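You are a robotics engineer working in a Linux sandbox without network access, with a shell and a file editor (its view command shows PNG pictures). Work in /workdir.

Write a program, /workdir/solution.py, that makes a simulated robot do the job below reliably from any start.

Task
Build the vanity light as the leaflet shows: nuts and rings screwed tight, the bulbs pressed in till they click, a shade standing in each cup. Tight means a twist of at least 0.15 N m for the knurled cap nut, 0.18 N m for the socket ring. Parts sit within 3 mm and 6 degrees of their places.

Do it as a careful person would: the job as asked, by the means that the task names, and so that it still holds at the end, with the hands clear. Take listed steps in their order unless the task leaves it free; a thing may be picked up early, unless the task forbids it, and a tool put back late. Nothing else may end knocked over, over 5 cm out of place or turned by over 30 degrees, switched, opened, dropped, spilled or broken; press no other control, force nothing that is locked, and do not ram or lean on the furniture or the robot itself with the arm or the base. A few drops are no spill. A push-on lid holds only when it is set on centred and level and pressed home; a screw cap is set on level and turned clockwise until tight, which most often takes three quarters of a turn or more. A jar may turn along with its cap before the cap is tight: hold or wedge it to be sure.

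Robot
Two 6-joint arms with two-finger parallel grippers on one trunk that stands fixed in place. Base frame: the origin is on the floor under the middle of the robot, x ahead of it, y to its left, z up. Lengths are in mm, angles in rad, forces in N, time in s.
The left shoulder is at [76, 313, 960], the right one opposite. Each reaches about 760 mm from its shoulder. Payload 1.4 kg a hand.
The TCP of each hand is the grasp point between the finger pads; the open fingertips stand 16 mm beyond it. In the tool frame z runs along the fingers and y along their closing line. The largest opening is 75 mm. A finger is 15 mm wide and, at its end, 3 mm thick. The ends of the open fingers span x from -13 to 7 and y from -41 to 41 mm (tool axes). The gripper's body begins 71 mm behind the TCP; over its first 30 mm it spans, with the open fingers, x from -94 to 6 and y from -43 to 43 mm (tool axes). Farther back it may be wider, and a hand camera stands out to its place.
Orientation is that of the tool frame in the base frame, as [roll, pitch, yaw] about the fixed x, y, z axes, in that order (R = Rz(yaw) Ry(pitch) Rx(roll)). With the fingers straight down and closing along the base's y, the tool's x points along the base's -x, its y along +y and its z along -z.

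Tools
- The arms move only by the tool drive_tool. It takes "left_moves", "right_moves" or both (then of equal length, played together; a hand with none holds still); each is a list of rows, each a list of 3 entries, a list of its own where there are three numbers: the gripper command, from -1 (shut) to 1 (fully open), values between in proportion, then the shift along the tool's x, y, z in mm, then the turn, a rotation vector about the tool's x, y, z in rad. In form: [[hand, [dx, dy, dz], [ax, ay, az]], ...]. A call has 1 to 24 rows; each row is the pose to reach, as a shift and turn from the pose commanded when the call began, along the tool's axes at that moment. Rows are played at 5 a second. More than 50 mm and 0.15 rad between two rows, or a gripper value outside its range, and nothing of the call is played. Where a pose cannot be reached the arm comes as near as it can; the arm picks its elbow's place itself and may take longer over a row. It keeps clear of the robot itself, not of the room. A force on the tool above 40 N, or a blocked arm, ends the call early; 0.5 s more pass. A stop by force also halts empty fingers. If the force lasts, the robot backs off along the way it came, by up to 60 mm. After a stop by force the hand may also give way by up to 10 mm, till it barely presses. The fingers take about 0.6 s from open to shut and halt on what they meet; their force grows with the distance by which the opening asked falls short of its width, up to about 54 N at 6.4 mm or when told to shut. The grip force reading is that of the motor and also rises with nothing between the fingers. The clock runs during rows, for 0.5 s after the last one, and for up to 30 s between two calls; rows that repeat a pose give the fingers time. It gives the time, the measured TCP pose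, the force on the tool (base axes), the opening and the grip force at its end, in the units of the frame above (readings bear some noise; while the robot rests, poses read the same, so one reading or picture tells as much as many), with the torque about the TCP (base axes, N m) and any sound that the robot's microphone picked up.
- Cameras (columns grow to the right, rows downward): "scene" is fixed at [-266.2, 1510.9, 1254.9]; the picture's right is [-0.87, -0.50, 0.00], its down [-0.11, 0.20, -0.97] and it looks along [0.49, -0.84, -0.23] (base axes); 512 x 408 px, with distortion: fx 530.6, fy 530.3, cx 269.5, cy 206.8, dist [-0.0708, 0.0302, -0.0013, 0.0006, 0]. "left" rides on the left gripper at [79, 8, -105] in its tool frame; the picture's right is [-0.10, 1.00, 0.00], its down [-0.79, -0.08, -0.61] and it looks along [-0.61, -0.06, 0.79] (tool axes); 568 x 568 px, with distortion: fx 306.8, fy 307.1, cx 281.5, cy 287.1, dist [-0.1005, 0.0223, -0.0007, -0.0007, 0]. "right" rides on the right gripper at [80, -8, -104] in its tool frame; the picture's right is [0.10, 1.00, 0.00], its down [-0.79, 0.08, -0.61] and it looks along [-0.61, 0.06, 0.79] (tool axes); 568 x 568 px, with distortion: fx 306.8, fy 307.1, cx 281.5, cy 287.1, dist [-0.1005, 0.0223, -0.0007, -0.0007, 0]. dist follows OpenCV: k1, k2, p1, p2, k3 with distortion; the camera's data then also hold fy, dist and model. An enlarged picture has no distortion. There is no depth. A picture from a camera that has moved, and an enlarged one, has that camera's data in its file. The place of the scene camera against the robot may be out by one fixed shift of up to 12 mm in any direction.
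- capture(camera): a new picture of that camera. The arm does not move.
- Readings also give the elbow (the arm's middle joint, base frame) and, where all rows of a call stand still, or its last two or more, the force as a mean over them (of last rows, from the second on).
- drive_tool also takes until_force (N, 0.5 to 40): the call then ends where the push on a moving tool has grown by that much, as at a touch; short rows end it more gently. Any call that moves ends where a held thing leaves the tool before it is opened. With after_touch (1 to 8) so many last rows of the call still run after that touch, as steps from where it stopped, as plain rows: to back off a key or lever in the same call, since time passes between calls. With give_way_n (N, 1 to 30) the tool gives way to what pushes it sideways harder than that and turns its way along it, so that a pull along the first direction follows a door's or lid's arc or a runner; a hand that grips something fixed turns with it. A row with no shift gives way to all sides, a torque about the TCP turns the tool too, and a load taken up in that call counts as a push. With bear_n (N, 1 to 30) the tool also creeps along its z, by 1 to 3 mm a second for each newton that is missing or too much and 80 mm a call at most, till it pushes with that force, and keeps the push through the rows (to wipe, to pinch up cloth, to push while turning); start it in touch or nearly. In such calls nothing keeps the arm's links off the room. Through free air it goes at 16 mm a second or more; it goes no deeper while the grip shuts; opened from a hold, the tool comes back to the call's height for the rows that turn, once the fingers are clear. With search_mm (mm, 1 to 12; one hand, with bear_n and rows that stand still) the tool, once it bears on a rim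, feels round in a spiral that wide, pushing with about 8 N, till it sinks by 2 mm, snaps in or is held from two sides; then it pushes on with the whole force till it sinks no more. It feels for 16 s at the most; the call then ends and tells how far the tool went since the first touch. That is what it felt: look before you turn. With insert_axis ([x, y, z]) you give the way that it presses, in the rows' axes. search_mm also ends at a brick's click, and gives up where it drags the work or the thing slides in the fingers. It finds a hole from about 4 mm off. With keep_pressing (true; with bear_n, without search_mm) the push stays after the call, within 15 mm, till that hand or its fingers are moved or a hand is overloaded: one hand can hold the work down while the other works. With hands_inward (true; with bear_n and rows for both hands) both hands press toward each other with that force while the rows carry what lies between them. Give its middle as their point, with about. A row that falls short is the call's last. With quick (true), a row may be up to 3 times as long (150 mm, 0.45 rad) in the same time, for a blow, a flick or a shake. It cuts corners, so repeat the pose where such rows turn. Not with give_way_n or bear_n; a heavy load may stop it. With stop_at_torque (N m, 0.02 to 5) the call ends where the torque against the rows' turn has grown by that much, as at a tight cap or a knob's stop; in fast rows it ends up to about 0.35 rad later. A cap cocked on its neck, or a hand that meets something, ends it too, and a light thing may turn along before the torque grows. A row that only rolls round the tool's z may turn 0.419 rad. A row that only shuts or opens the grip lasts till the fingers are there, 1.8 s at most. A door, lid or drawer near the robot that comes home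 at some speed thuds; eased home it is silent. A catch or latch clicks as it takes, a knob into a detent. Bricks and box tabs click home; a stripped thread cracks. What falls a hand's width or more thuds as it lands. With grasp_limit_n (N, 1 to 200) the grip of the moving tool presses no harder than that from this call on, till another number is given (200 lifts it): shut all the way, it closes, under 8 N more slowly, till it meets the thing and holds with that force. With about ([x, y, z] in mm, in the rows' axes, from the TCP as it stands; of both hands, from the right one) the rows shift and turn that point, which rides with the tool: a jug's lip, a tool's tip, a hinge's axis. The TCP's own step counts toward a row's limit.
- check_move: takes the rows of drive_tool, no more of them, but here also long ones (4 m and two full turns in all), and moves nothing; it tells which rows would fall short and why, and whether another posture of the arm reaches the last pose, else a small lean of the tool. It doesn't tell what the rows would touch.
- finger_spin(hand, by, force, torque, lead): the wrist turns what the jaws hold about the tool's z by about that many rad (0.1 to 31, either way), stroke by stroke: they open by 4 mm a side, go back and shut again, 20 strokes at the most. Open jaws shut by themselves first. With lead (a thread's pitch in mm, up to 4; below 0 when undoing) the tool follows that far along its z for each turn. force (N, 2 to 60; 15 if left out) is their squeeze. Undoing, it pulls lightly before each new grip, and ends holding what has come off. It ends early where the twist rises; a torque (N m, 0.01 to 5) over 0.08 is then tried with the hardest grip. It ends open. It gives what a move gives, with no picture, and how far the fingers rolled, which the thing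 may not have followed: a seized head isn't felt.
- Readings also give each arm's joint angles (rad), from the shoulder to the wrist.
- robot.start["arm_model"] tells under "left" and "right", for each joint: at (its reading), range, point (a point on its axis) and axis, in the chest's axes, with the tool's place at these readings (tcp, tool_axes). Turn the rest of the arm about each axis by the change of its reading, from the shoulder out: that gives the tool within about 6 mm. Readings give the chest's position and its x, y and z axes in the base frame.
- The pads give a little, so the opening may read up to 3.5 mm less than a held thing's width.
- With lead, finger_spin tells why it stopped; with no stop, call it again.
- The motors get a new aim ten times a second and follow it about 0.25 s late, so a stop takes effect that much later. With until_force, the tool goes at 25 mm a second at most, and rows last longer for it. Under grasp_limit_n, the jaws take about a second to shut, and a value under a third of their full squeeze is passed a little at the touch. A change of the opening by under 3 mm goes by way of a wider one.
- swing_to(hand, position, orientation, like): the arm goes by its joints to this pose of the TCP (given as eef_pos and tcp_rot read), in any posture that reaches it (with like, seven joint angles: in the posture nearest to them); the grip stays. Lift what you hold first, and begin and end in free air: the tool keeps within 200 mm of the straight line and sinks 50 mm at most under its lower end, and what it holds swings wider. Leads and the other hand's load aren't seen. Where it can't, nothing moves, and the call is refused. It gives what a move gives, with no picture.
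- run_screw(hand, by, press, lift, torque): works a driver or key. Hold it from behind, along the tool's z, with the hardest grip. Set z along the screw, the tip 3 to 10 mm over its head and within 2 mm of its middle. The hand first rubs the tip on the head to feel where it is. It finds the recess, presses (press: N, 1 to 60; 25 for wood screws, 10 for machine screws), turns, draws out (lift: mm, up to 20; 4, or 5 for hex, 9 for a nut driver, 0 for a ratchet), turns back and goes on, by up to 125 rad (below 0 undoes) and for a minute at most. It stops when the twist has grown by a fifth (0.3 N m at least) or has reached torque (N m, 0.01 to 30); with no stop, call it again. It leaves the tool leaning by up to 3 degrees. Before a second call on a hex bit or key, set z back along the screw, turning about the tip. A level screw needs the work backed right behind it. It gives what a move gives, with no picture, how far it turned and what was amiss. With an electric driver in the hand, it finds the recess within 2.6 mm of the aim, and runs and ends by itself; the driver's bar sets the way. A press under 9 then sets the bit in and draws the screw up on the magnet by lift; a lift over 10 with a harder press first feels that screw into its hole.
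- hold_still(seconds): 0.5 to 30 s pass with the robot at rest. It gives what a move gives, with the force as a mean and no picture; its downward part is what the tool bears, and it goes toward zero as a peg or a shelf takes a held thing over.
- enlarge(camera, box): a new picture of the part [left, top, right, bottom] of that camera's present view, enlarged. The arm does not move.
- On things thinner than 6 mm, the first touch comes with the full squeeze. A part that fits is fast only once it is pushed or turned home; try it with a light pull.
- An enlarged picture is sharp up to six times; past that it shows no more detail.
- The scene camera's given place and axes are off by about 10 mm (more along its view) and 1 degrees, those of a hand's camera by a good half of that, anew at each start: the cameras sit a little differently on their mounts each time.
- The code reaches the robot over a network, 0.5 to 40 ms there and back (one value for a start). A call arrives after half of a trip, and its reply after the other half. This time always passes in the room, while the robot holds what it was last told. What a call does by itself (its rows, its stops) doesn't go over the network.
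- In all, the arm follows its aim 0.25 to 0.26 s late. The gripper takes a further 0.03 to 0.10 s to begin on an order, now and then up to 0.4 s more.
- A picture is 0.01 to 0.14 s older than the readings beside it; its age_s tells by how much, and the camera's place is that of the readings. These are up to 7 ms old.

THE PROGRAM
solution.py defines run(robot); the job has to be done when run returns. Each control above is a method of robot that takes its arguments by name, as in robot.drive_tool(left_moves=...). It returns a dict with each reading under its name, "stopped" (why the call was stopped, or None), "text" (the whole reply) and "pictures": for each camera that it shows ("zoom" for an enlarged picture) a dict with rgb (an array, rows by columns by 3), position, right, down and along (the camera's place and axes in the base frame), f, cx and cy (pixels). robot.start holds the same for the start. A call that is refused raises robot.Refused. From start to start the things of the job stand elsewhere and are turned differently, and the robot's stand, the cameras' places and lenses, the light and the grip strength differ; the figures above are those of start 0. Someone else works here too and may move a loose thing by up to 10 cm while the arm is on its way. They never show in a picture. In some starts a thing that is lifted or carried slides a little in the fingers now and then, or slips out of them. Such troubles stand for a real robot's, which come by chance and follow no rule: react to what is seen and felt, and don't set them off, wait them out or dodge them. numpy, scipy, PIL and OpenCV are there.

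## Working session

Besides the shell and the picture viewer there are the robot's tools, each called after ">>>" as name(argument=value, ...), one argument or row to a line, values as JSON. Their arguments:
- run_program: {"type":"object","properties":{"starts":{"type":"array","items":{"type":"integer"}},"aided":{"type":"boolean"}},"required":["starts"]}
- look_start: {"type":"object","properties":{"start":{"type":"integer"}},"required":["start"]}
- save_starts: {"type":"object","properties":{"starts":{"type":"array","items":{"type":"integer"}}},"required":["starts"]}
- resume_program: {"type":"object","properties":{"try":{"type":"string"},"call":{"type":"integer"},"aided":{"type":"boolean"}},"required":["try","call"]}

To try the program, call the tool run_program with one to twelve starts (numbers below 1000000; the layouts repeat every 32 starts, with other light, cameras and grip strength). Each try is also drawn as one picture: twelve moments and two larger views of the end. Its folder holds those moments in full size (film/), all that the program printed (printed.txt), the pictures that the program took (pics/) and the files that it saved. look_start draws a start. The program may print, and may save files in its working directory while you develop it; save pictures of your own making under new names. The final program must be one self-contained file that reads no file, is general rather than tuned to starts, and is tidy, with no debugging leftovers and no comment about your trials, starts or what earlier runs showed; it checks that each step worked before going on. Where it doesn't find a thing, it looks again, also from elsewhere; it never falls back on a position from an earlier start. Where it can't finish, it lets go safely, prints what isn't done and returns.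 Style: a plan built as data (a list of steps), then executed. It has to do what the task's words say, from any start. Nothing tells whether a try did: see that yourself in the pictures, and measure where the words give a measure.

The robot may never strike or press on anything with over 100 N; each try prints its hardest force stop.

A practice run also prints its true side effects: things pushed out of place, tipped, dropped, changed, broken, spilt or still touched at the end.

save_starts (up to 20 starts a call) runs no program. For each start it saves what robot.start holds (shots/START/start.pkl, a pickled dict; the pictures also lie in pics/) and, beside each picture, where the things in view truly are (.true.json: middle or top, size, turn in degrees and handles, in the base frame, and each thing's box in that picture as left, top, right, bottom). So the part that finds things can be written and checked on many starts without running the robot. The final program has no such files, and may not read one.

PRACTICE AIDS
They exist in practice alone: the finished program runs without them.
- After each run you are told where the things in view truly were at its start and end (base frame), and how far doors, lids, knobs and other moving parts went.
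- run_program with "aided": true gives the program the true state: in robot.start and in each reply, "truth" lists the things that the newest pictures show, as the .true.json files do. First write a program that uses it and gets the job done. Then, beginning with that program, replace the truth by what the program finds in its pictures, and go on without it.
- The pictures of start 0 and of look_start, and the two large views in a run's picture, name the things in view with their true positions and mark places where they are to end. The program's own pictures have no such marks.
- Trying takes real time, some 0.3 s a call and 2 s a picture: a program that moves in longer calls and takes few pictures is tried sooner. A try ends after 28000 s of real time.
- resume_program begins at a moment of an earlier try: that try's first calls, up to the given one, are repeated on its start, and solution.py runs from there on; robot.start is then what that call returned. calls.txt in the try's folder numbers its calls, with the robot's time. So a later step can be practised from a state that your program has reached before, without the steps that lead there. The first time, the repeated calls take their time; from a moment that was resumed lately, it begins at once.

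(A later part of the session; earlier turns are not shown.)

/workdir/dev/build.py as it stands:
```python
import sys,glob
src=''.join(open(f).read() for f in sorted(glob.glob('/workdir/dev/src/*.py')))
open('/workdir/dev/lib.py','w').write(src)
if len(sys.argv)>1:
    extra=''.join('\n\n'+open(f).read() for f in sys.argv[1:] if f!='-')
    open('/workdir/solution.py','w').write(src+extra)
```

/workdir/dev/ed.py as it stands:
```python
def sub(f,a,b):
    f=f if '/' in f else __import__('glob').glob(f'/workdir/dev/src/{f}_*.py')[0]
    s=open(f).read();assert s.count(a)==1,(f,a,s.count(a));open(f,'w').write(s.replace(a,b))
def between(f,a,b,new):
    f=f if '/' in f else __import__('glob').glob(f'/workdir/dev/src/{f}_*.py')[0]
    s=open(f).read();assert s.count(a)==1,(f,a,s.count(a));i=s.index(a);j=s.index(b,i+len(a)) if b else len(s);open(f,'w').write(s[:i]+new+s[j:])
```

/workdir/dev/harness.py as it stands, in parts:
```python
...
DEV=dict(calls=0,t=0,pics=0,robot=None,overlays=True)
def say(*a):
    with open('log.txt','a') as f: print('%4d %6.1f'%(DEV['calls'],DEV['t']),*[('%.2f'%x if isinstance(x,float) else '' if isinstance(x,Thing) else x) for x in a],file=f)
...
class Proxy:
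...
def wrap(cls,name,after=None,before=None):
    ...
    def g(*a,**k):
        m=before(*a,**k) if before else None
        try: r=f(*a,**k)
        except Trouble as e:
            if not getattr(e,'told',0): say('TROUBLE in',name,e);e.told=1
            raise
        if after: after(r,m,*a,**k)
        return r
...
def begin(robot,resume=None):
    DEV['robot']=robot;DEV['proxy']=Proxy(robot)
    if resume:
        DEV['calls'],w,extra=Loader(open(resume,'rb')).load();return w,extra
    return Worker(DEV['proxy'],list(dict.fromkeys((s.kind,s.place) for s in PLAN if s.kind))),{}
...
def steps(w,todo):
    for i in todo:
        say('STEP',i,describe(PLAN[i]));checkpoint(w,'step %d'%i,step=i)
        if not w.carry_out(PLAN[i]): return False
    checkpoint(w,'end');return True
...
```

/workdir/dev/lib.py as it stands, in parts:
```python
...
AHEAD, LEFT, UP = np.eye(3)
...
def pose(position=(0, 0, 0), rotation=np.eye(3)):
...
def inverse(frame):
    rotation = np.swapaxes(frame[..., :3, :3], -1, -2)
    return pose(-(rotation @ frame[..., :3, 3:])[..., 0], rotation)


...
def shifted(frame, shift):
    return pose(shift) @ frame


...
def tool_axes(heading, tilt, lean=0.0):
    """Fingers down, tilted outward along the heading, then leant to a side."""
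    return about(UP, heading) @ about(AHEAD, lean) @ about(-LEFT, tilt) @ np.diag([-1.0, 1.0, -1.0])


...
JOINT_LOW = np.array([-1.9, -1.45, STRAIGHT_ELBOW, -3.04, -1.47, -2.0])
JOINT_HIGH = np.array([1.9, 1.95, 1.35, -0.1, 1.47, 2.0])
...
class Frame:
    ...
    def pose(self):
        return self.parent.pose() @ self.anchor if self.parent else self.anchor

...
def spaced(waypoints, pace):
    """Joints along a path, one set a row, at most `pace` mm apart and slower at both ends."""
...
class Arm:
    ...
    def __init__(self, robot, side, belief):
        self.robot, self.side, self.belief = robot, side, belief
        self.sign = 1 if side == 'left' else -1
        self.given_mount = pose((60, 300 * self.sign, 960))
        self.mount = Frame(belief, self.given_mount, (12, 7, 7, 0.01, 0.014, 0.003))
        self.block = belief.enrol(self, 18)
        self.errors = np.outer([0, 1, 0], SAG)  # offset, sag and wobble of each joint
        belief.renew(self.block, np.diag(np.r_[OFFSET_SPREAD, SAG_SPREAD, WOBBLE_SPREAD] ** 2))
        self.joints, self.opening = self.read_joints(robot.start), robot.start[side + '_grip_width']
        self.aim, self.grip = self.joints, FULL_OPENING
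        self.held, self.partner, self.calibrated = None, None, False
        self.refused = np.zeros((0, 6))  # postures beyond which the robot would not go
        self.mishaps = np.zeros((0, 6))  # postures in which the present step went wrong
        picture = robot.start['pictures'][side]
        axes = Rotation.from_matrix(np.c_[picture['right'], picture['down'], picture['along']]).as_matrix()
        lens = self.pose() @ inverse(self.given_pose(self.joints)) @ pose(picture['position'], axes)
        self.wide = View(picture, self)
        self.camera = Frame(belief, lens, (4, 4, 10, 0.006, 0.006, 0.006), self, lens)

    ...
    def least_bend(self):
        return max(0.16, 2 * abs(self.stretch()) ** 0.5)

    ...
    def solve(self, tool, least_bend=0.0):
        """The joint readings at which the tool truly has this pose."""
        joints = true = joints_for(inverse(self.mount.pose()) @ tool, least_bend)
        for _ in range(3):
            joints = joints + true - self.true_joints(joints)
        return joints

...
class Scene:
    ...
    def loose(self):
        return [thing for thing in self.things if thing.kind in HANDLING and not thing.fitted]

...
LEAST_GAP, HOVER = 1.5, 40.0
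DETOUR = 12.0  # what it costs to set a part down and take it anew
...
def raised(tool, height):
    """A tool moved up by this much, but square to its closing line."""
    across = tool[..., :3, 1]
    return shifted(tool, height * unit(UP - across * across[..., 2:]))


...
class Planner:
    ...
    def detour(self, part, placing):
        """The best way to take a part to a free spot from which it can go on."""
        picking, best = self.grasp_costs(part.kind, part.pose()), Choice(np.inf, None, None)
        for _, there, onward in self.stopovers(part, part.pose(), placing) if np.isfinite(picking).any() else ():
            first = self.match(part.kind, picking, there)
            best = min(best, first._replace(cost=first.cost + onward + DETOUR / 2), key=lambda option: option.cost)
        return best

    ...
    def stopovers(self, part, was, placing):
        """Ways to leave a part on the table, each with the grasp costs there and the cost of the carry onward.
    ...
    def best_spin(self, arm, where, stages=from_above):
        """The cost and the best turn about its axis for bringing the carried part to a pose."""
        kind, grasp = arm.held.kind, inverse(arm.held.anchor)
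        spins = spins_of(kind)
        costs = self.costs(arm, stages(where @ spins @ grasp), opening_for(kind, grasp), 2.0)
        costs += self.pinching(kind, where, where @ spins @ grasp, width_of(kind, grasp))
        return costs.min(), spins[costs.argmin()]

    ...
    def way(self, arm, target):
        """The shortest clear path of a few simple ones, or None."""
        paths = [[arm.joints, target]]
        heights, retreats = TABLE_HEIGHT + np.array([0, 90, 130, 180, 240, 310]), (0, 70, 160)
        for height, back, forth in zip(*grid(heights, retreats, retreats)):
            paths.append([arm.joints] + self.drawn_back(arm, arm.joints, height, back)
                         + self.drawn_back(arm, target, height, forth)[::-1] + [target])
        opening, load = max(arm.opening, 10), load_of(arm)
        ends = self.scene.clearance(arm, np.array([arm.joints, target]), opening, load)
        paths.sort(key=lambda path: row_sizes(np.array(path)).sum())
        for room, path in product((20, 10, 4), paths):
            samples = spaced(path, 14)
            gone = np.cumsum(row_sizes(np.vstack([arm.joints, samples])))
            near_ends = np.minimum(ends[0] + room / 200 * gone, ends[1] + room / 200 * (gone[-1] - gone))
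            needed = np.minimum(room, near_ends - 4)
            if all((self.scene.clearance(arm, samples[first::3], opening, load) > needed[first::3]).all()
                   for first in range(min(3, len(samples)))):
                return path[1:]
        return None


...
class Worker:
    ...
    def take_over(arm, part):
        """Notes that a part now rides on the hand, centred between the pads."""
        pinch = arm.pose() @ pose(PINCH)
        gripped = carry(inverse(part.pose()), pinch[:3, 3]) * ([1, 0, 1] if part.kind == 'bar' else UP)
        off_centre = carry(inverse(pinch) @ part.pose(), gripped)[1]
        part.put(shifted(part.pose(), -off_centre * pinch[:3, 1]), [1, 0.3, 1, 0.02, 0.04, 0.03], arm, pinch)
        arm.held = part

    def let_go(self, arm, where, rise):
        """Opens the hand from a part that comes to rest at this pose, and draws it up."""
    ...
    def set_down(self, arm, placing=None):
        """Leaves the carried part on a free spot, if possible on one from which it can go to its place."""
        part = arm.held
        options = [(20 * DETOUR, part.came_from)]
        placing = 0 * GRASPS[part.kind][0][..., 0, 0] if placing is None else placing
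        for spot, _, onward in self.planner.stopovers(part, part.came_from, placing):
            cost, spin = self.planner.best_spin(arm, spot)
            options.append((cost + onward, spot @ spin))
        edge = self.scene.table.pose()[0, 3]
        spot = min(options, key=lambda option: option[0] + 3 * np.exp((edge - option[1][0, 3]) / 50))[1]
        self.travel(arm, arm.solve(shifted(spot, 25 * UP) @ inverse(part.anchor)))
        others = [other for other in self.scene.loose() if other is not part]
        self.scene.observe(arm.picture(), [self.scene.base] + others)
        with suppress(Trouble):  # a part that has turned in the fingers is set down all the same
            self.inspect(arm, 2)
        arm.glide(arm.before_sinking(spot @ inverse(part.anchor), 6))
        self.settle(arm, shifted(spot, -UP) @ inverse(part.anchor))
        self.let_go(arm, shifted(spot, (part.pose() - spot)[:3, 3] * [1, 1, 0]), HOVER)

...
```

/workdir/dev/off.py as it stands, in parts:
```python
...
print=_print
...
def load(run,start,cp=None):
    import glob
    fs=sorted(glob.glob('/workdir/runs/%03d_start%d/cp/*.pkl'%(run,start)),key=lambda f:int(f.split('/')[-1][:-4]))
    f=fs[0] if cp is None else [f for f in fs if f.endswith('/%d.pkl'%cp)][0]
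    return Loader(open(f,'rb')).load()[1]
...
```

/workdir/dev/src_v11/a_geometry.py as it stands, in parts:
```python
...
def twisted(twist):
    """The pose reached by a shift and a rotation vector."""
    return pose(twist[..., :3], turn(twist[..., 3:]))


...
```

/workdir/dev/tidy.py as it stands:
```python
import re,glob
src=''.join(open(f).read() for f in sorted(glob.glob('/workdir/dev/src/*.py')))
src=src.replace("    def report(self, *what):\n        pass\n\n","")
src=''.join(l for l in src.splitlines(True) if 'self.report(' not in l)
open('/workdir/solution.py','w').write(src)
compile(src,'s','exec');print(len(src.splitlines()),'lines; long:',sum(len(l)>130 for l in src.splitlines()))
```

```bash
cd /workdir/dev/tmp; cat > d3.py <<'E'
exec(open('/workdir/dev/off.py').read())
import pickle
st=pickle.load(open(sorted(__import__('glob').glob('/workdir/shots/*/start.pkl'))[0],'rb'))
for j in st['arm_model']['right']['joints'] if 'joints' in st['arm_model']['right'] else st['arm_model']['right']: print(j)
w=load(52,55);s=w.scene;P=w.planner;arm=s.arms[1]
print(arm.errors, arm.least_bend())
part=[p for p in s.loose() if p.kind=='bulb' and abs(p.pose()[1,3]+126)<5][0]
placing=P.placing('bulb',110.0);c,arm,g=P.detour(part,placing)
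p0=part.pose();pa=arm.partner;pa.joints=pa.solve(pose((300,450*pa.sign,1020),tool_axes(0,0.2)))
arm.joints=arm.solve(p0@g);arm.opening=14.6;part.came_from=p0;w.take_over(arm,part);arm.joints=arm.solve(raised(p0@g,HOVER))
options=[]
for spot,_,onward in P.stopovers(part,p0,placing):
    cost,spin=P.best_spin(arm,spot);options.append((cost+onward,spot@spin,cost,onward))
edge=s.table.pose()[0,3]
o=min(options,key=lambda option: option[0] + 3 * np.exp((edge - option[1][0, 3]) / 50));print(o)
T=arm.solve(shifted(o[1],25*UP)@inverse(part.anchor));path=P.way(arm,T)
print(arm.joints);print(np.array(path));J=spaced([arm.joints]+path,36);print(np.c_[J,arm.pose(J)[:,:3,3]])
E
python3 d3.py; sed -n 66,72p ../../runs/052_start55/calls.txt | cut -c1-200
```

```text
at
range
point
axis
slides
tcp
tool_axes
[[-0.01 -0.01  0.01 -0.02  0.03 -0.01]
 [ 0.    0.    0.    0.01  0.01  0.  ]
 [ 0.    0.    0.    0.    0.    0.  ]] 0.2937804518633486
(np.float64(8.826051852569178), array([[  -0.84,   -0.2 ,   -0.5 ,  425.81],
       [  -0.49,   -0.11,    0.87, -100.51],
       [  -0.23,    0.97,    0.  ,  748.02],
       [   0.  ,    0.  ,    0.  ,    1.  ]]), np.float64(0.694959807217573), np.float64(8.131092045351604))
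[ 0.18  0.7   0.07 -0.86  0.04 -1.58]
[[ 0.18  0.65  0.03 -0.77  0.04 -1.58]
 [ 0.18  0.65  0.03 -0.77  0.04 -1.58]
 [ 0.73  0.83 -0.29 -0.38 -0.06  1.38]
 [ 0.73  0.83 -0.29 -0.38 -0.06  1.38]
 [ 0.73  0.89 -0.23 -0.51 -0.06  1.38]]
[[   0.18    0.67    0.05   -0.81    0.04   -1.58  480.66 -169.89  818.09]
 [   0.19    0.65    0.02   -0.76    0.04   -1.52  476.35 -166.19  829.5 ]
 [   0.21    0.66    0.01   -0.75    0.04   -1.43  470.27 -160.96  828.8 ]
 [   0.23    0.66    0.     -0.74    0.03   -1.34  464.24 -156.24  828.14]
 [   0.24    0.67   -0.     -0.73    0.03   -1.25  458.3  -152.01  827.55]
 [   0.26    0.67   -0.01   -0.72    0.03   -1.16  452.51 -148.23  827.03]
 [   0.28    0.68   -0.02   -0.7     0.02   -1.07  446.92 -144.9   826.57]
 [   0.29    0.69   -0.03   -0.69    0.02   -0.98  441.56 -141.97  826.18]
 [   0.31    0.69   -0.04   -0.68    0.02   -0.89  436.47 -139.4   825.87]
 [   0.33    0.7    -0.05   -0.67    0.01   -0.8   431.68 -137.15  825.64]
 [   0.34    0.7    -0.06   -0.66    0.01   -0.71  427.23 -135.19  825.47]
 [   0.36    0.71   -0.07   -0.64    0.01   -0.62  423.13 -133.46  825.38]
 [   0.38    0.71   -0.08   -0.63    0.     -0.53  419.41 -131.92  825.36]
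 [   0.4     0.72   -0.09   -0.62    0.     -0.44  416.07 -130.51  825.41]
 [   0.41    0.72   -0.1    -0.61   -0.     -0.35  413.14 -129.18  825.52]
 [   0.43    0.73   -0.11   -0.6    -0.01   -0.26  410.6  -127.89  825.68]
 [   0.45    0.73   -0.12   -0.59   -0.01   -0.17  408.45 -126.58  825.9 ]
 [   0.46    0.74   -0.13   -0.57   -0.01   -0.08  406.69 -125.19  826.16]
 [   0.48    0.75   -0.14   -0.56   -0.01    0.01  405.3  -123.69  826.46]
 [   0.5     0.75   -0.15   -0.55   -0.02    0.1   404.26 -122.02  826.79]
 [   0.51    0.76   -0.16   -0.54   -0.02    0.19  403.55 -120.15  827.14]
 [   0.53    0.76   -0.17   -0.53   -0.02    0.28  403.13 -118.02  827.5 ]
 [   0.55    0.77   -0.18   -0.51   -0.03    0.37  402.97 -115.6   827.87]
 [   0.56    0.77   -0.19   -0.5    -0.03    0.46  403.03 -112.85  828.24]
 [   0.58    0.78   -0.2    -0.49   -0.03    0.55  403.27 -109.76  828.59]
 [   0.6     0.78   -0.21   -0.48   -0.04    0.64  403.65 -106.29  828.93]
 [   0.61    0.79   -0.22   -0.47   -0.04    0.73  404.12 -102.43  829.23]
 [   0.63    0.79   -0.23   -0.46   -0.04    0.82  404.62  -98.15  829.5 ]
 [   0.65    0.8    -0.24   -0.44   -0.05    0.91  405.11  -93.46  829.73]
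 [   0.66    0.8    -0.25   -0.43   -0.05    1.    405.54  -88.35  829.91]
 [   0.68    0.81   -0.26   -0.42   -0.05    1.09  405.85  -82.82  830.03]
 [   0.7     0.82   -0.27   -0.41   -0.06    1.18  405.99  -76.89  830.09]
 [   0.71    0.82   -0.28   -0.4    -0.06    1.27  405.92  -70.56  830.09]
 [   0.73    0.83   -0.29   -0.39   -0.06    1.36  405.57  -63.85  830.03]
 [   0.73    0.87   -0.25   -0.46   -0.06    1.38  405.88  -61.7   803.65]
 [   0.73    0.89   -0.23   -0.51   -0.06    1.38  405.44  -62.09  786.  ]]
66 158.5 s drive_tool
67 160.2 s drive_tool
68 160.2 s enlarge
69 192.5 s drive_tool
70 193.3 s swing_to
71 194.0 s swing_to
72 196.1 s drive_tool
```

```bash
cd /workdir/dev; python3 - <<'E'
import pickle,glob
st=pickle.load(open(sorted(glob.glob('/workdir/shots/*/start.pkl'))[0],'rb'))
print(st['arm_model']['right']['range'],st['arm_model']['right']['at'])
E
cat > x24.py <<'E'
wrap(Planner,'way',lambda r,m,P,arm,t:say('WAY from',arm.joints,'to',t,'\n',np.array(r) if r is not None else r))
wrap(Planner,'best_spin',lambda r,m,P,arm,where,*a:say('   spin',r[0],where[:3,3],where[:3,2]) if np.isfinite(r[0]) else 0)
wrap(Arm,'catch_up',None,lambda arm:say('CATCH',arm.side,arm.joints,arm.aim,arm.reply[arm.side+'_joint angles']))
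ATTEMPTS=2
@guarded
def run(robot):
    w,_=begin(robot,'/workdir/runs/052_start55/cp/58.pkl')
    ok=steps(w,[0]);print('END',ok,DEV['calls'])
E
python3 build.py harness.py x24.py
```

```text
[[-2.58309, 3.01942], [-1.53589, 2.05949], [0.0, 0.0], [0.03491, 3.05433], [-1.53589, 1.53589], [0.03491, 3.10669], [-2.05949, 2.05949]] [-0.47456, 0.10245, 0.0, 1.67325, 1.37131, 1.57481, -0.46216]
```

>>> resume_program(
  try="052_start55",
  call=58,
  aided=true,
)

```text
start 55: the program ran to its end; ended at 207 s after 19 calls; force stops 0; side effects: none; picture: runs/053_start55/film.png
truly, at the start (base frame, mm): cover bar middle [328.0, -80.0, 744.0], turned -90.0 degrees; stem sleeve middle [396.0, -121.0, 750.0], turned 32.0 degrees; shade cup middle [359.0, 169.0, 748.0], turned -103.0 degrees; opal shade middle [350.0, -322.0, 782.0], turned 179.0 degrees; stem sleeve middle [484.0, -63.0, 750.0], turned 86.0 degrees; shade cup middle [537.0, 165.0, 748.0], turned -139.0 degrees; opal shade middle [452.0, -309.0, 782.0], turned -175.0 degrees; stem sleeve middle [389.0, 25.0, 750.0], turned -101.0 degrees; shade cup middle [657.0, 198.0, 748.0], turned -18.0 degrees; opal shade middle [612.0, -329.0, 782.0], turned 116.0 degrees; knurled cap nut middle [466.0, 114.0, 749.0], turned -99.0 degrees; knurled cap nut middle [458.0, 31.0, 749.0], turned -131.0 degrees; socket ring middle [537.0, -286.0, 753.0], turned -56.0 degrees; capsule bulb middle [393.0, -221.0, 766.0], turned -138.0 degrees; socket ring middle [376.0, -392.0, 753.0], turned 135.0 degrees; capsule bulb middle [477.0, -155.0, 748.0], turned -171.0 degrees
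truly, at the end (base frame, mm): cover bar middle [328.0, -80.0, 744.0], turned -90.0 degrees; stem sleeve middle [396.0, -121.0, 750.0], turned 32.0 degrees; shade cup middle [359.0, 169.0, 748.0], turned -103.0 degrees; opal shade middle [350.0, -322.0, 782.0], turned 179.0 degrees; stem sleeve middle [484.0, -63.0, 750.0], turned 86.0 degrees; shade cup middle [537.0, 165.0, 748.0], turned -139.0 degrees; opal shade middle [452.0, -309.0, 782.0], turned -175.0 degrees; stem sleeve middle [389.0, 25.0, 750.0], turned -101.0 degrees; shade cup middle [657.0, 198.0, 748.0], turned -18.0 degrees; opal shade middle [612.0, -329.0, 782.0], turned 116.0 degrees; knurled cap nut middle [466.0, 114.0, 749.0], turned -99.0 degrees; knurled cap nut middle [458.0, 31.0, 749.0], turned -131.0 degrees; socket ring middle [537.0, -286.0, 753.0], turned -56.0 degrees; capsule bulb middle [393.0, -221.0, 766.0], turned -138.0 degrees; socket ring middle [376.0, -392.0, 753.0], turned 135.0 degrees; capsule bulb middle [406.0, -81.0, 748.0], turned 30.0 degrees
END True 77
```

```bash
cd /workdir/runs; grep -A200 "set_down" 053_start55/log.txt | cut -c1-200 | grep -v "spin" | head -30;  grep "spin" 053_start55/log.txt | sort -k4 -n | head -8; cd ../dev/tmp; cat > d4.py <<'E'
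exec(open('/workdir/dev/off.py').read())
import json,glob
for f in sorted(glob.glob('/workdir/runs/052_start55/pics/*.json'))[-3:]: print(f,open(f).read()[:300].replace('\n',' '))
E
python3 d4.py; ls ../../runs/052_start55/film
```

```text
  69  163.9 set_down right 
  69  163.9 WAY from [ 0.18  0.73  0.02 -0.81  0.05 -1.58] to [ 0.74  0.85 -0.15 -0.6  -0.07  1.36] 
 [[ 0.18  0.68 -0.02 -0.72  0.05 -1.58]
 [ 0.18  0.68 -0.02 -0.72  0.05 -1.58]
 [ 0.74  0.78 -0.21 -0.46 -0.07  1.37]
 [ 0.74  0.78 -0.21 -0.46 -0.07  1.37]
 [ 0.74  0.85 -0.15 -0.6  -0.07  1.36]]
  71  200.6   mv r 36 at [402. -64. 783.] asked [ 559.  125. -168.  211. -125. 2944.] err [ -1.   1.  11.  -3.   2. -14.] [-3.  -2.8 -2.8] lag [  6.  19.   1. -11. -15.   3.] F [0.2, 0.3, 1.3] w 14.30
  72  200.6   see r wide bas0.91 bar0.60 sle0.77 sle0.61 nut0.76 nut0.74
  73  200.6   see r zoom bul0.71
  74  202.5   mv r 3 at [406. -61. 766.] asked [  3.  27.  21. -75.  -3.  17.] err [-0. -1.  6. -4. -1.  3.] [-0.4 -1.  -0.7] lag [  5.  21.   6. -10. -11.   8.] F [-0.3, 0.3, 2.0] w 14.30
  75  203.8   mv r 3 at [405. -63. 761.] asked [  0.  16.   0.   0.   0.   0.] err [-2. -3.  0.  2.  2. -0.] [ 0.5 -0.3  1.3] lag [ 2. 23. -3. -1. -4. -0.] F [-1.6, -2.7, 2.0] w 14.30
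  75  203.8 let_go right  40.0
  77  206.6   mv r 4 at [407. -63. 802.] asked [ -2. -66. -54. 120.  -0.   2.] err [-2.  3. -7.  9. -0.  3.] [ 0.5 -0.7  0.4] lag [ -2. -30. -12.   6.   0.   8.] F [-0.8, -0.4, -2.1] w 31.40
  77  206.6 CHECKPOINT end cpu 61
  77  206.6 PRINT END True 77
  69  163.9    spin 0.39 [ 425.75 -100.69  748.01] [-0.5   0.87  0.  ]
  69  163.9    spin 0.66 [ 289.42  135.93  748.2 ] [ 0.87 -0.5  -0.  ]
  69  163.9    spin 1.20 [ 399.19  120.62  748.02] [ 0.5  -0.87 -0.  ]
  69  163.9    spin 2.11 [ 299.21  145.7   748.18] [ 0.5  -0.87 -0.  ]
  69  163.9    spin 2.16 [ 339.28  122.53  748.12] [-1.  0.  0.]
  69  163.9    spin 2.42 [425.78 -50.69 748.  ] [-0.5   0.87  0.  ]
  69  163.9    spin 3.42 [ 335.69  109.17  748.12] [-0.87  0.5   0.  ]
  69  163.9    spin 3.70 [ 285.83  122.57  748.21] [ 1. -0. -0.]
/workdir/runs/052_start55/pics/076_zoom.json {"position": [442.0, -101.8, 902.3], "right": [0.9609, 0.2633, 0.0856], "down": [0.1657, -0.7945, 0.5842], "along": [0.2219, -0.5472, -0.807], "f": 923.6, "cx": 289.8, "cy": 558.5, "age_s": 0.023}
/workdir/runs/052_start55/pics/078_zoom.json {"position": [453.1, -101.4, 870.7], "right": [0.9576, 0.2723, 0.094], "down": [0.1713, -0.8009, 0.5738], "along": [0.2316, -0.5335, -0.8136], "f": 750.4, "cx": 334.6, "cy": 447.3, "age_s": 0.038}
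/workdir/runs/052_start55/pics/083_zoom.json {"position": [449.0, -101.7, 906.4], "right": [0.9587, 0.2732, 0.0787], "down": [0.1805, -0.7985, 0.5744], "along": [0.2197, -0.5364, -0.8148], "f": 718.4, "cx": 299.8, "cy": 423.0, "age_s": 0.04}
00_0s.png
01_13s.png
02_27s.png
03_39s.png
04_52s.png
05_92s.png
06_97s.png
07_117s.png
08_160s.png
09_227s.png
10_291s.png
11_327s.png
```

```bash
cd /workdir/runs/052_start55; python3 -c "
import cv2,numpy as np
a=[cv2.imread('film/'+f) for f in ('08_160s.png','09_227s.png')]
cv2.imwrite('/workdir/view/m.png',np.hstack(a))"; cd /workdir/dev/tmp; cat > d5.py <<'E'
exec(open('/workdir/dev/off.py').read())
rng=np.random.default_rng(0)
for k in range(3):
    w=load(52,55);s=w.scene;P=w.planner;arm=s.arms[1]
    part=[p for p in s.loose() if p.kind=='bulb' and abs(p.pose()[1,3]+126)<5][0]
    placing=P.placing('bulb',110.0)
    if k==0: c,_,g=P.detour(part,placing)
    p0=part.pose();pa=arm.partner;pa.joints=pa.solve(pose((300,450*pa.sign,1020),tool_axes(0,0.2)))
    gg=g@twisted(rng.normal(size=6)*[1,0.2,1,0.02,0.03,0.02]) if k else g
    arm.joints=arm.solve(p0@gg);arm.opening=14.6;part.came_from=p0;w.take_over(arm,part);arm.joints=arm.solve(raised(p0@gg,HOVER))
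    options=[]
    for spot,_,onward in P.stopovers(part,p0,placing):
        cost,spin=P.best_spin(arm,spot);options.append((cost+onward,spot@spin,cost,onward))
    edge=s.table.pose()[0,3]
    print(len(options),np.isnan([o[0] for o in options]).sum())
    for o in sorted(options,key=lambda option: option[0] + 3 * np.exp((edge - option[1][0, 3]) / 50))[:5]:
        T=arm.solve(shifted(o[1],25*UP)@inverse(part.anchor));print(' %.1f %.1f'%o[2:],o[1][:3,3].round(0),o[1][:3,2],T)
E
python3 d5.py; grep -n "def twist_of" -A8 ../src/a_geometry.py
```

```text
89 0
 0.7 8.1 [ 426. -101.  748.] [-0.5   0.87  0.  ] [ 0.73  0.89 -0.23 -0.51 -0.06  1.38]
 1.1 8.3 [ 399.  121.  748.] [ 0.5  -0.87 -0.  ] [ 0.73  1.01 -0.45 -0.67  0.03 -1.76]
 0.7 8.7 [ 289.  136.  748.] [ 0.87 -0.5  -0.  ] [ 0.89  0.95 -0.35 -0.69  0.08 -1.4 ]
 2.0 9.4 [ 299.  146.  748.] [ 0.5  -0.87 -0.  ] [ 0.92  0.81 -0.07 -0.85  0.01 -1.95]
 2.6 19.2 [ 339.  123.  748.] [-1.  0.  0.] [ 1.2   1.01 -0.47 -0.44 -0.12  1.96]
89 0
 0.9 8.1 [ 426. -101.  748.] [-0.5   0.87  0.  ] [ 0.73  0.89 -0.22 -0.52 -0.05  1.38]
 1.4 8.3 [ 399.  121.  748.] [ 0.5  -0.87 -0.  ] [ 0.73  1.02 -0.46 -0.66  0.02 -1.77]
 1.0 8.7 [ 289.  136.  748.] [ 0.87 -0.5  -0.  ] [ 0.9   0.95 -0.34 -0.69  0.06 -1.41]
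 2.5 9.4 [ 299.  146.  748.] [ 0.5  -0.87 -0.  ] [ 0.93  0.81 -0.08 -0.84 -0.01 -1.97]
 2.9 19.2 [ 339.  123.  748.] [-1.  0.  0.] [ 1.19  1.02 -0.48 -0.43 -0.11  1.96]
89 0
 0.6 8.1 [ 426. -101.  748.] [-0.5   0.87  0.  ] [ 0.72  0.91 -0.27 -0.47 -0.04  1.39]
 0.9 8.3 [ 399.  121.  748.] [ 0.5  -0.87 -0.  ] [ 0.74  0.99 -0.41 -0.71  0.01 -1.77]
 0.4 8.7 [ 289.  136.  748.] [ 0.87 -0.5  -0.  ] [ 0.9   0.92 -0.29 -0.75  0.06 -1.41]
 2.0 9.4 [ 299.  146.  748.] [ 0.5  -0.87 -0.  ] [ 0.94  0.79 -0.05 -0.88 -0.02 -1.97]
 2.8 19.2 [ 339.  123.  748.] [-1.  0.  0.] [ 1.19  1.05 -0.55 -0.37 -0.11  1.96]
76:def twist_of(frame):
77-    return np.r_[frame[:3, 3], Rotation.from_matrix(frame[:3, :3]).as_rotvec()]
78-
79-
80-def difference(wanted, actual):
81-    """The shift and the rotation vector, in the parent's axes, from one pose to another."""
82-    return twist_of(pose(wanted[:3, 3] - actual[:3, 3], wanted[:3, :3] @ actual[:3, :3].T))
83-
84-
```

View /workdir/view/m.png

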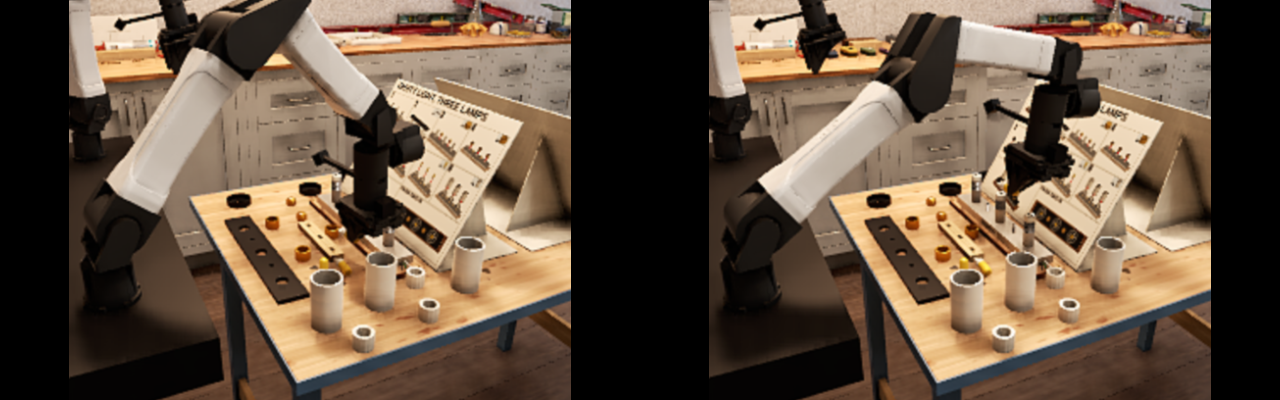

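```bash
cd /workdir/dev; grep -n "came_from" src/*.py; sed -n 60,98p src/d_belief.py
```

```text
src/d_belief.py:95:        self.fitted, self.examined, self.clicked, self.came_from = False, False, False, None
src/i_skills.py:222:        part.came_from = part.pose()
src/i_skills.py:227:            self.let_go(arm, part.came_from, HOVER)
src/i_skills.py:252:        options = [(20 * DETOUR, part.came_from)]
src/i_skills.py:254:        for spot, _, onward in self.planner.stopovers(part, part.came_from, placing):
    def loosen(self, spread, axes=None):
        where = self.pose()
        root = adjoint(inverse(where) @ (pose(where[:3, 3]) if axes is None else axes)) * spread
        self.belief.covariance[self.block, self.block] += root @ root.T

    def spin(self, angle):
        """Turns the frame about its own z."""
        spin = pose(rotation=about(UP, angle))
        self.anchor, change, covariance = self.anchor @ spin, adjoint(inverse(spin)), self.belief.covariance
        covariance[self.block] = change @ covariance[self.block]
        covariance[:, self.block] = covariance[:, self.block] @ change.T

    def pose(self):
        return self.parent.pose() @ self.anchor if self.parent else self.anchor

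    def sensitivity(self):
        """The twist in the room for a unit change of each unknown."""
        result = self.parent.sensitivity() if self.parent else np.zeros((6, len(self.belief.covariance)))
        result[:, self.block] += adjoint(self.pose())
        return result

    def absorb(self, step):
        self.anchor = self.anchor @ twisted(step)


def on_table(shift, yaw=0.002):
    """The spread of a thing that rests on a level surface."""
    return np.array([shift, shift, 0.1, 0.002, 0.002, yaw])


class Thing(Frame):
    def __init__(self, belief, kind, where, spread, parent=None):
        super().__init__(belief, where, spread, parent)
        self.kind, self.shape = kind, SHAPES[kind]
        self.radius = BOUNDS[kind][1]
        self.fitted, self.examined, self.clicked, self.came_from = False, False, False, None

    def middle(self):
        return carry(self.pose(), BOUNDS[self.kind][0])
```

```bash
cd /workdir/dev; cat > _e.py <<'E'
from ed import *
sub('d',"self.fitted, self.examined, self.clicked, self.came_from = False, False, False, None","self.fitted, self.examined, self.clicked = False, False, False")
sub('e',"self.held, self.partner, self.calibrated = None, None, False","self.held, self.took_at, self.partner, self.calibrated = None, None, None, False")
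sub('i',"        part.came_from = part.pose()\n","")
sub('i',"self.let_go(arm, part.came_from, HOVER)","self.let_go(arm, arm.took_at @ part.anchor, HOVER)")
sub('i',"        arm.held = part\n","        arm.held, arm.took_at = part, arm.pose()\n")
sub('i','''        part = arm.held
        options = [(20 * DETOUR, part.came_from)]
''','''        part, came_from = arm.held, arm.took_at @ arm.held.anchor
        options = [(20 * DETOUR, came_from)]
''')
sub('i',"stopovers(part, part.came_from, placing)","stopovers(part, came_from, placing)")
sub('h','''        paths = [[arm.joints, target]]
''','''        if np.abs(target - np.clip(target, JOINT_LOW, JOINT_HIGH)).max() > 0.05:
            return None
        paths = [[arm.joints, target]]
''')
E
python3 _e.py; python3 build.py; cd tmp
cat > d6.py <<'E'
exec(open('/workdir/dev/off.py').read())
for spin_by in (0.5,-0.9):
  for new in (0,1):
    w=load(52,55);s=w.scene;P=w.planner;arm=s.arms[1]
    part=[p for p in s.loose() if p.kind=='bulb' and abs(p.pose()[1,3]+126)<5][0]
    placing=P.placing('bulb',110.0)
    if 'g' not in globals(): c,_,g=P.detour(part,placing)
    p0=part.pose();pa=arm.partner;pa.joints=pa.solve(pose((300,450*pa.sign,1020),tool_axes(0,0.2)))
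    arm.joints=arm.solve(p0@g);arm.opening=14.6;w.take_over(arm,part);arm.joints=arm.solve(raised(p0@g,HOVER))
    part.spin(spin_by)
    was=arm.took_at@part.anchor if new else p0
    options=[(240,was)]
    for spot,_,onward in P.stopovers(part,was,placing):
        cost,spin=P.best_spin(arm,spot);options.append((cost+onward,spot@spin))
    o=min(options,key=lambda o:o[0]);T=arm.solve(shifted(o[1],25*UP)@inverse(part.anchor));print(spin_by,new,round(o[0],1),o[1][:3,3].round(0),T)
E
python3 d6.py
```

```text
0.5 0 240 [ 480. -126.  748.] [ 0.18  1.44 -1.23  0.2   0.05 -1.58]
0.5 1 8.4 [ 426. -101.  748.] [ 0.73  0.89 -0.23 -0.51 -0.06  1.38]
-0.9 0 240 [ 480. -126.  748.] [ 0.19  0.75  0.95 -2.7   0.02 -1.58]
-0.9 1 10.3 [ 399.  121.  748.] [ 0.73  1.01 -0.45 -0.67  0.03 -1.76]
```

```bash
cd /workdir/dev; rm -rf src_v12; cp -r src src_v12; python3 build.py; python3 tidy.py; python3 lint.py; cp ../solution.py tidy_v2.py; wc -l ../solution.py; grep -n "report\|open(" ../solution.py | head; head -40 ../solution.py
```

```text
2398 lines; long: 0
unused local wall radius
unused local wall x
unused local distance points
unused local hides points
unused local hides eye
unused local hand_balls z
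unused local hand_balls thickness
unused local hand_balls side
unused local hand_shape opening
unused local hand_shape side
unused local nearest_edges probes
unused local search_coarsely few
unused local spaced marks
unused local __init__ robot
unused local fitted kinds
unused local hands camera
unused local fallen_poses yaws
unused local goldenness points
unused local search rests
unused local search spread
unused local has_room middle
unused local has_room radius
unused local find_upright tiles
unused local from_above tools
unused local pinching kind
unused local pinching where
unused local pinching width
unused local match placing
unused local stopovers placing
unused local viewpoint usable
unused globals ['grasps_of', 'run']
stored only set()
['        trials = seen @ twisted(lattice @ spread.T)', '            for some in np.array_split(trials, len(trials) // 1000 + 1)])', '        seen = trials[np.argmax(merit - 0.006 * length(lattice) ** 2)]', '            trials, merit = np.vstack([[where], where @ twisted(twists)]), np.zeros(301)', '                    pixels = view.project(carry(inverse(camera) @ trials, outline.points[few]))', '            where = trials[merit.argmax()]']
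2398 ../solution.py
"""Builds the three-lamp vanity light.

The hand cameras find the parts by the outlines of their known shapes. One
Kalman filter holds the poses of all things together with the errors of both
arms, so every picture also calibrates the robot. The job itself is the list
PLAN at the end. Lengths are in mm, angles in rad, forces in N.
"""
from collections import Counter, namedtuple
from contextlib import suppress
from itertools import permutations, product

import cv2
import numpy as np
from scipy.spatial import ConvexHull
from scipy.spatial.distance import cdist
from scipy.spatial.transform import Rotation

cv2.setNumThreads(1)

TABLE_HEIGHT = 740.0
AHEAD, LEFT, UP = np.eye(3)


class Trouble(Exception):
    """A step did not go as planned; it may work when tried again."""


class Slip(Trouble):
    """What the fingers held has moved in them or left them."""


# --------------------------------------------------------------------------
# Poses and twists
# --------------------------------------------------------------------------

def turn(vector):
    """Rotation matrices of rotation vectors."""
    vector = np.array(vector, float)
    matrices = Rotation.from_rotvec(vector.reshape(-1, 3)).as_matrix()
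    return matrices.reshape(vector.shape[:-1] + (3, 3))
```

```bash
cd /workdir/dev; sed -i 's/\btrials\b/guesses/g' src/*.py; grep -n "guesses" src/*.py; python3 build.py; python3 tidy.py; python3 lint.py | grep -v "unused local"; cp ../solution.py tidy_v2.py; rm -rf src_v12; cp -r src src_v12; python3 -c "
import sys;sys.path.insert(0,'/workdir');import solution;print(len(solution.PLAN))"
```

```text
src/c_vision.py:126:        guesses = seen @ twisted(lattice @ spread.T)
src/c_vision.py:129:            for some in np.array_split(guesses, len(guesses) // 1000 + 1)])
src/c_vision.py:130:        seen = guesses[np.argmax(merit - 0.006 * length(lattice) ** 2)]
src/g_survey.py:91:            guesses, merit = np.vstack([[where], where @ twisted(twists)]), np.zeros(301)
src/g_survey.py:96:                    pixels = view.project(carry(inverse(camera) @ guesses, outline.points[few]))
src/g_survey.py:99:            where = guesses[merit.argmax()]
src/g_survey.py:177:        """Fits the most promising guesses for one kind of part, only a few at any one place."""
src/g_survey.py:178:        guesses = [self.best_cell(kind, rest, cells, views) for cells, views in tiles for rest in rests]
src/g_survey.py:179:        guesses.sort(key=lambda guess: -guess[0])
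src/g_survey.py:181:        for score, where in guesses:
2398 lines; long: 0
unused globals ['grasps_of', 'run']
stored only set()
[]
24
```

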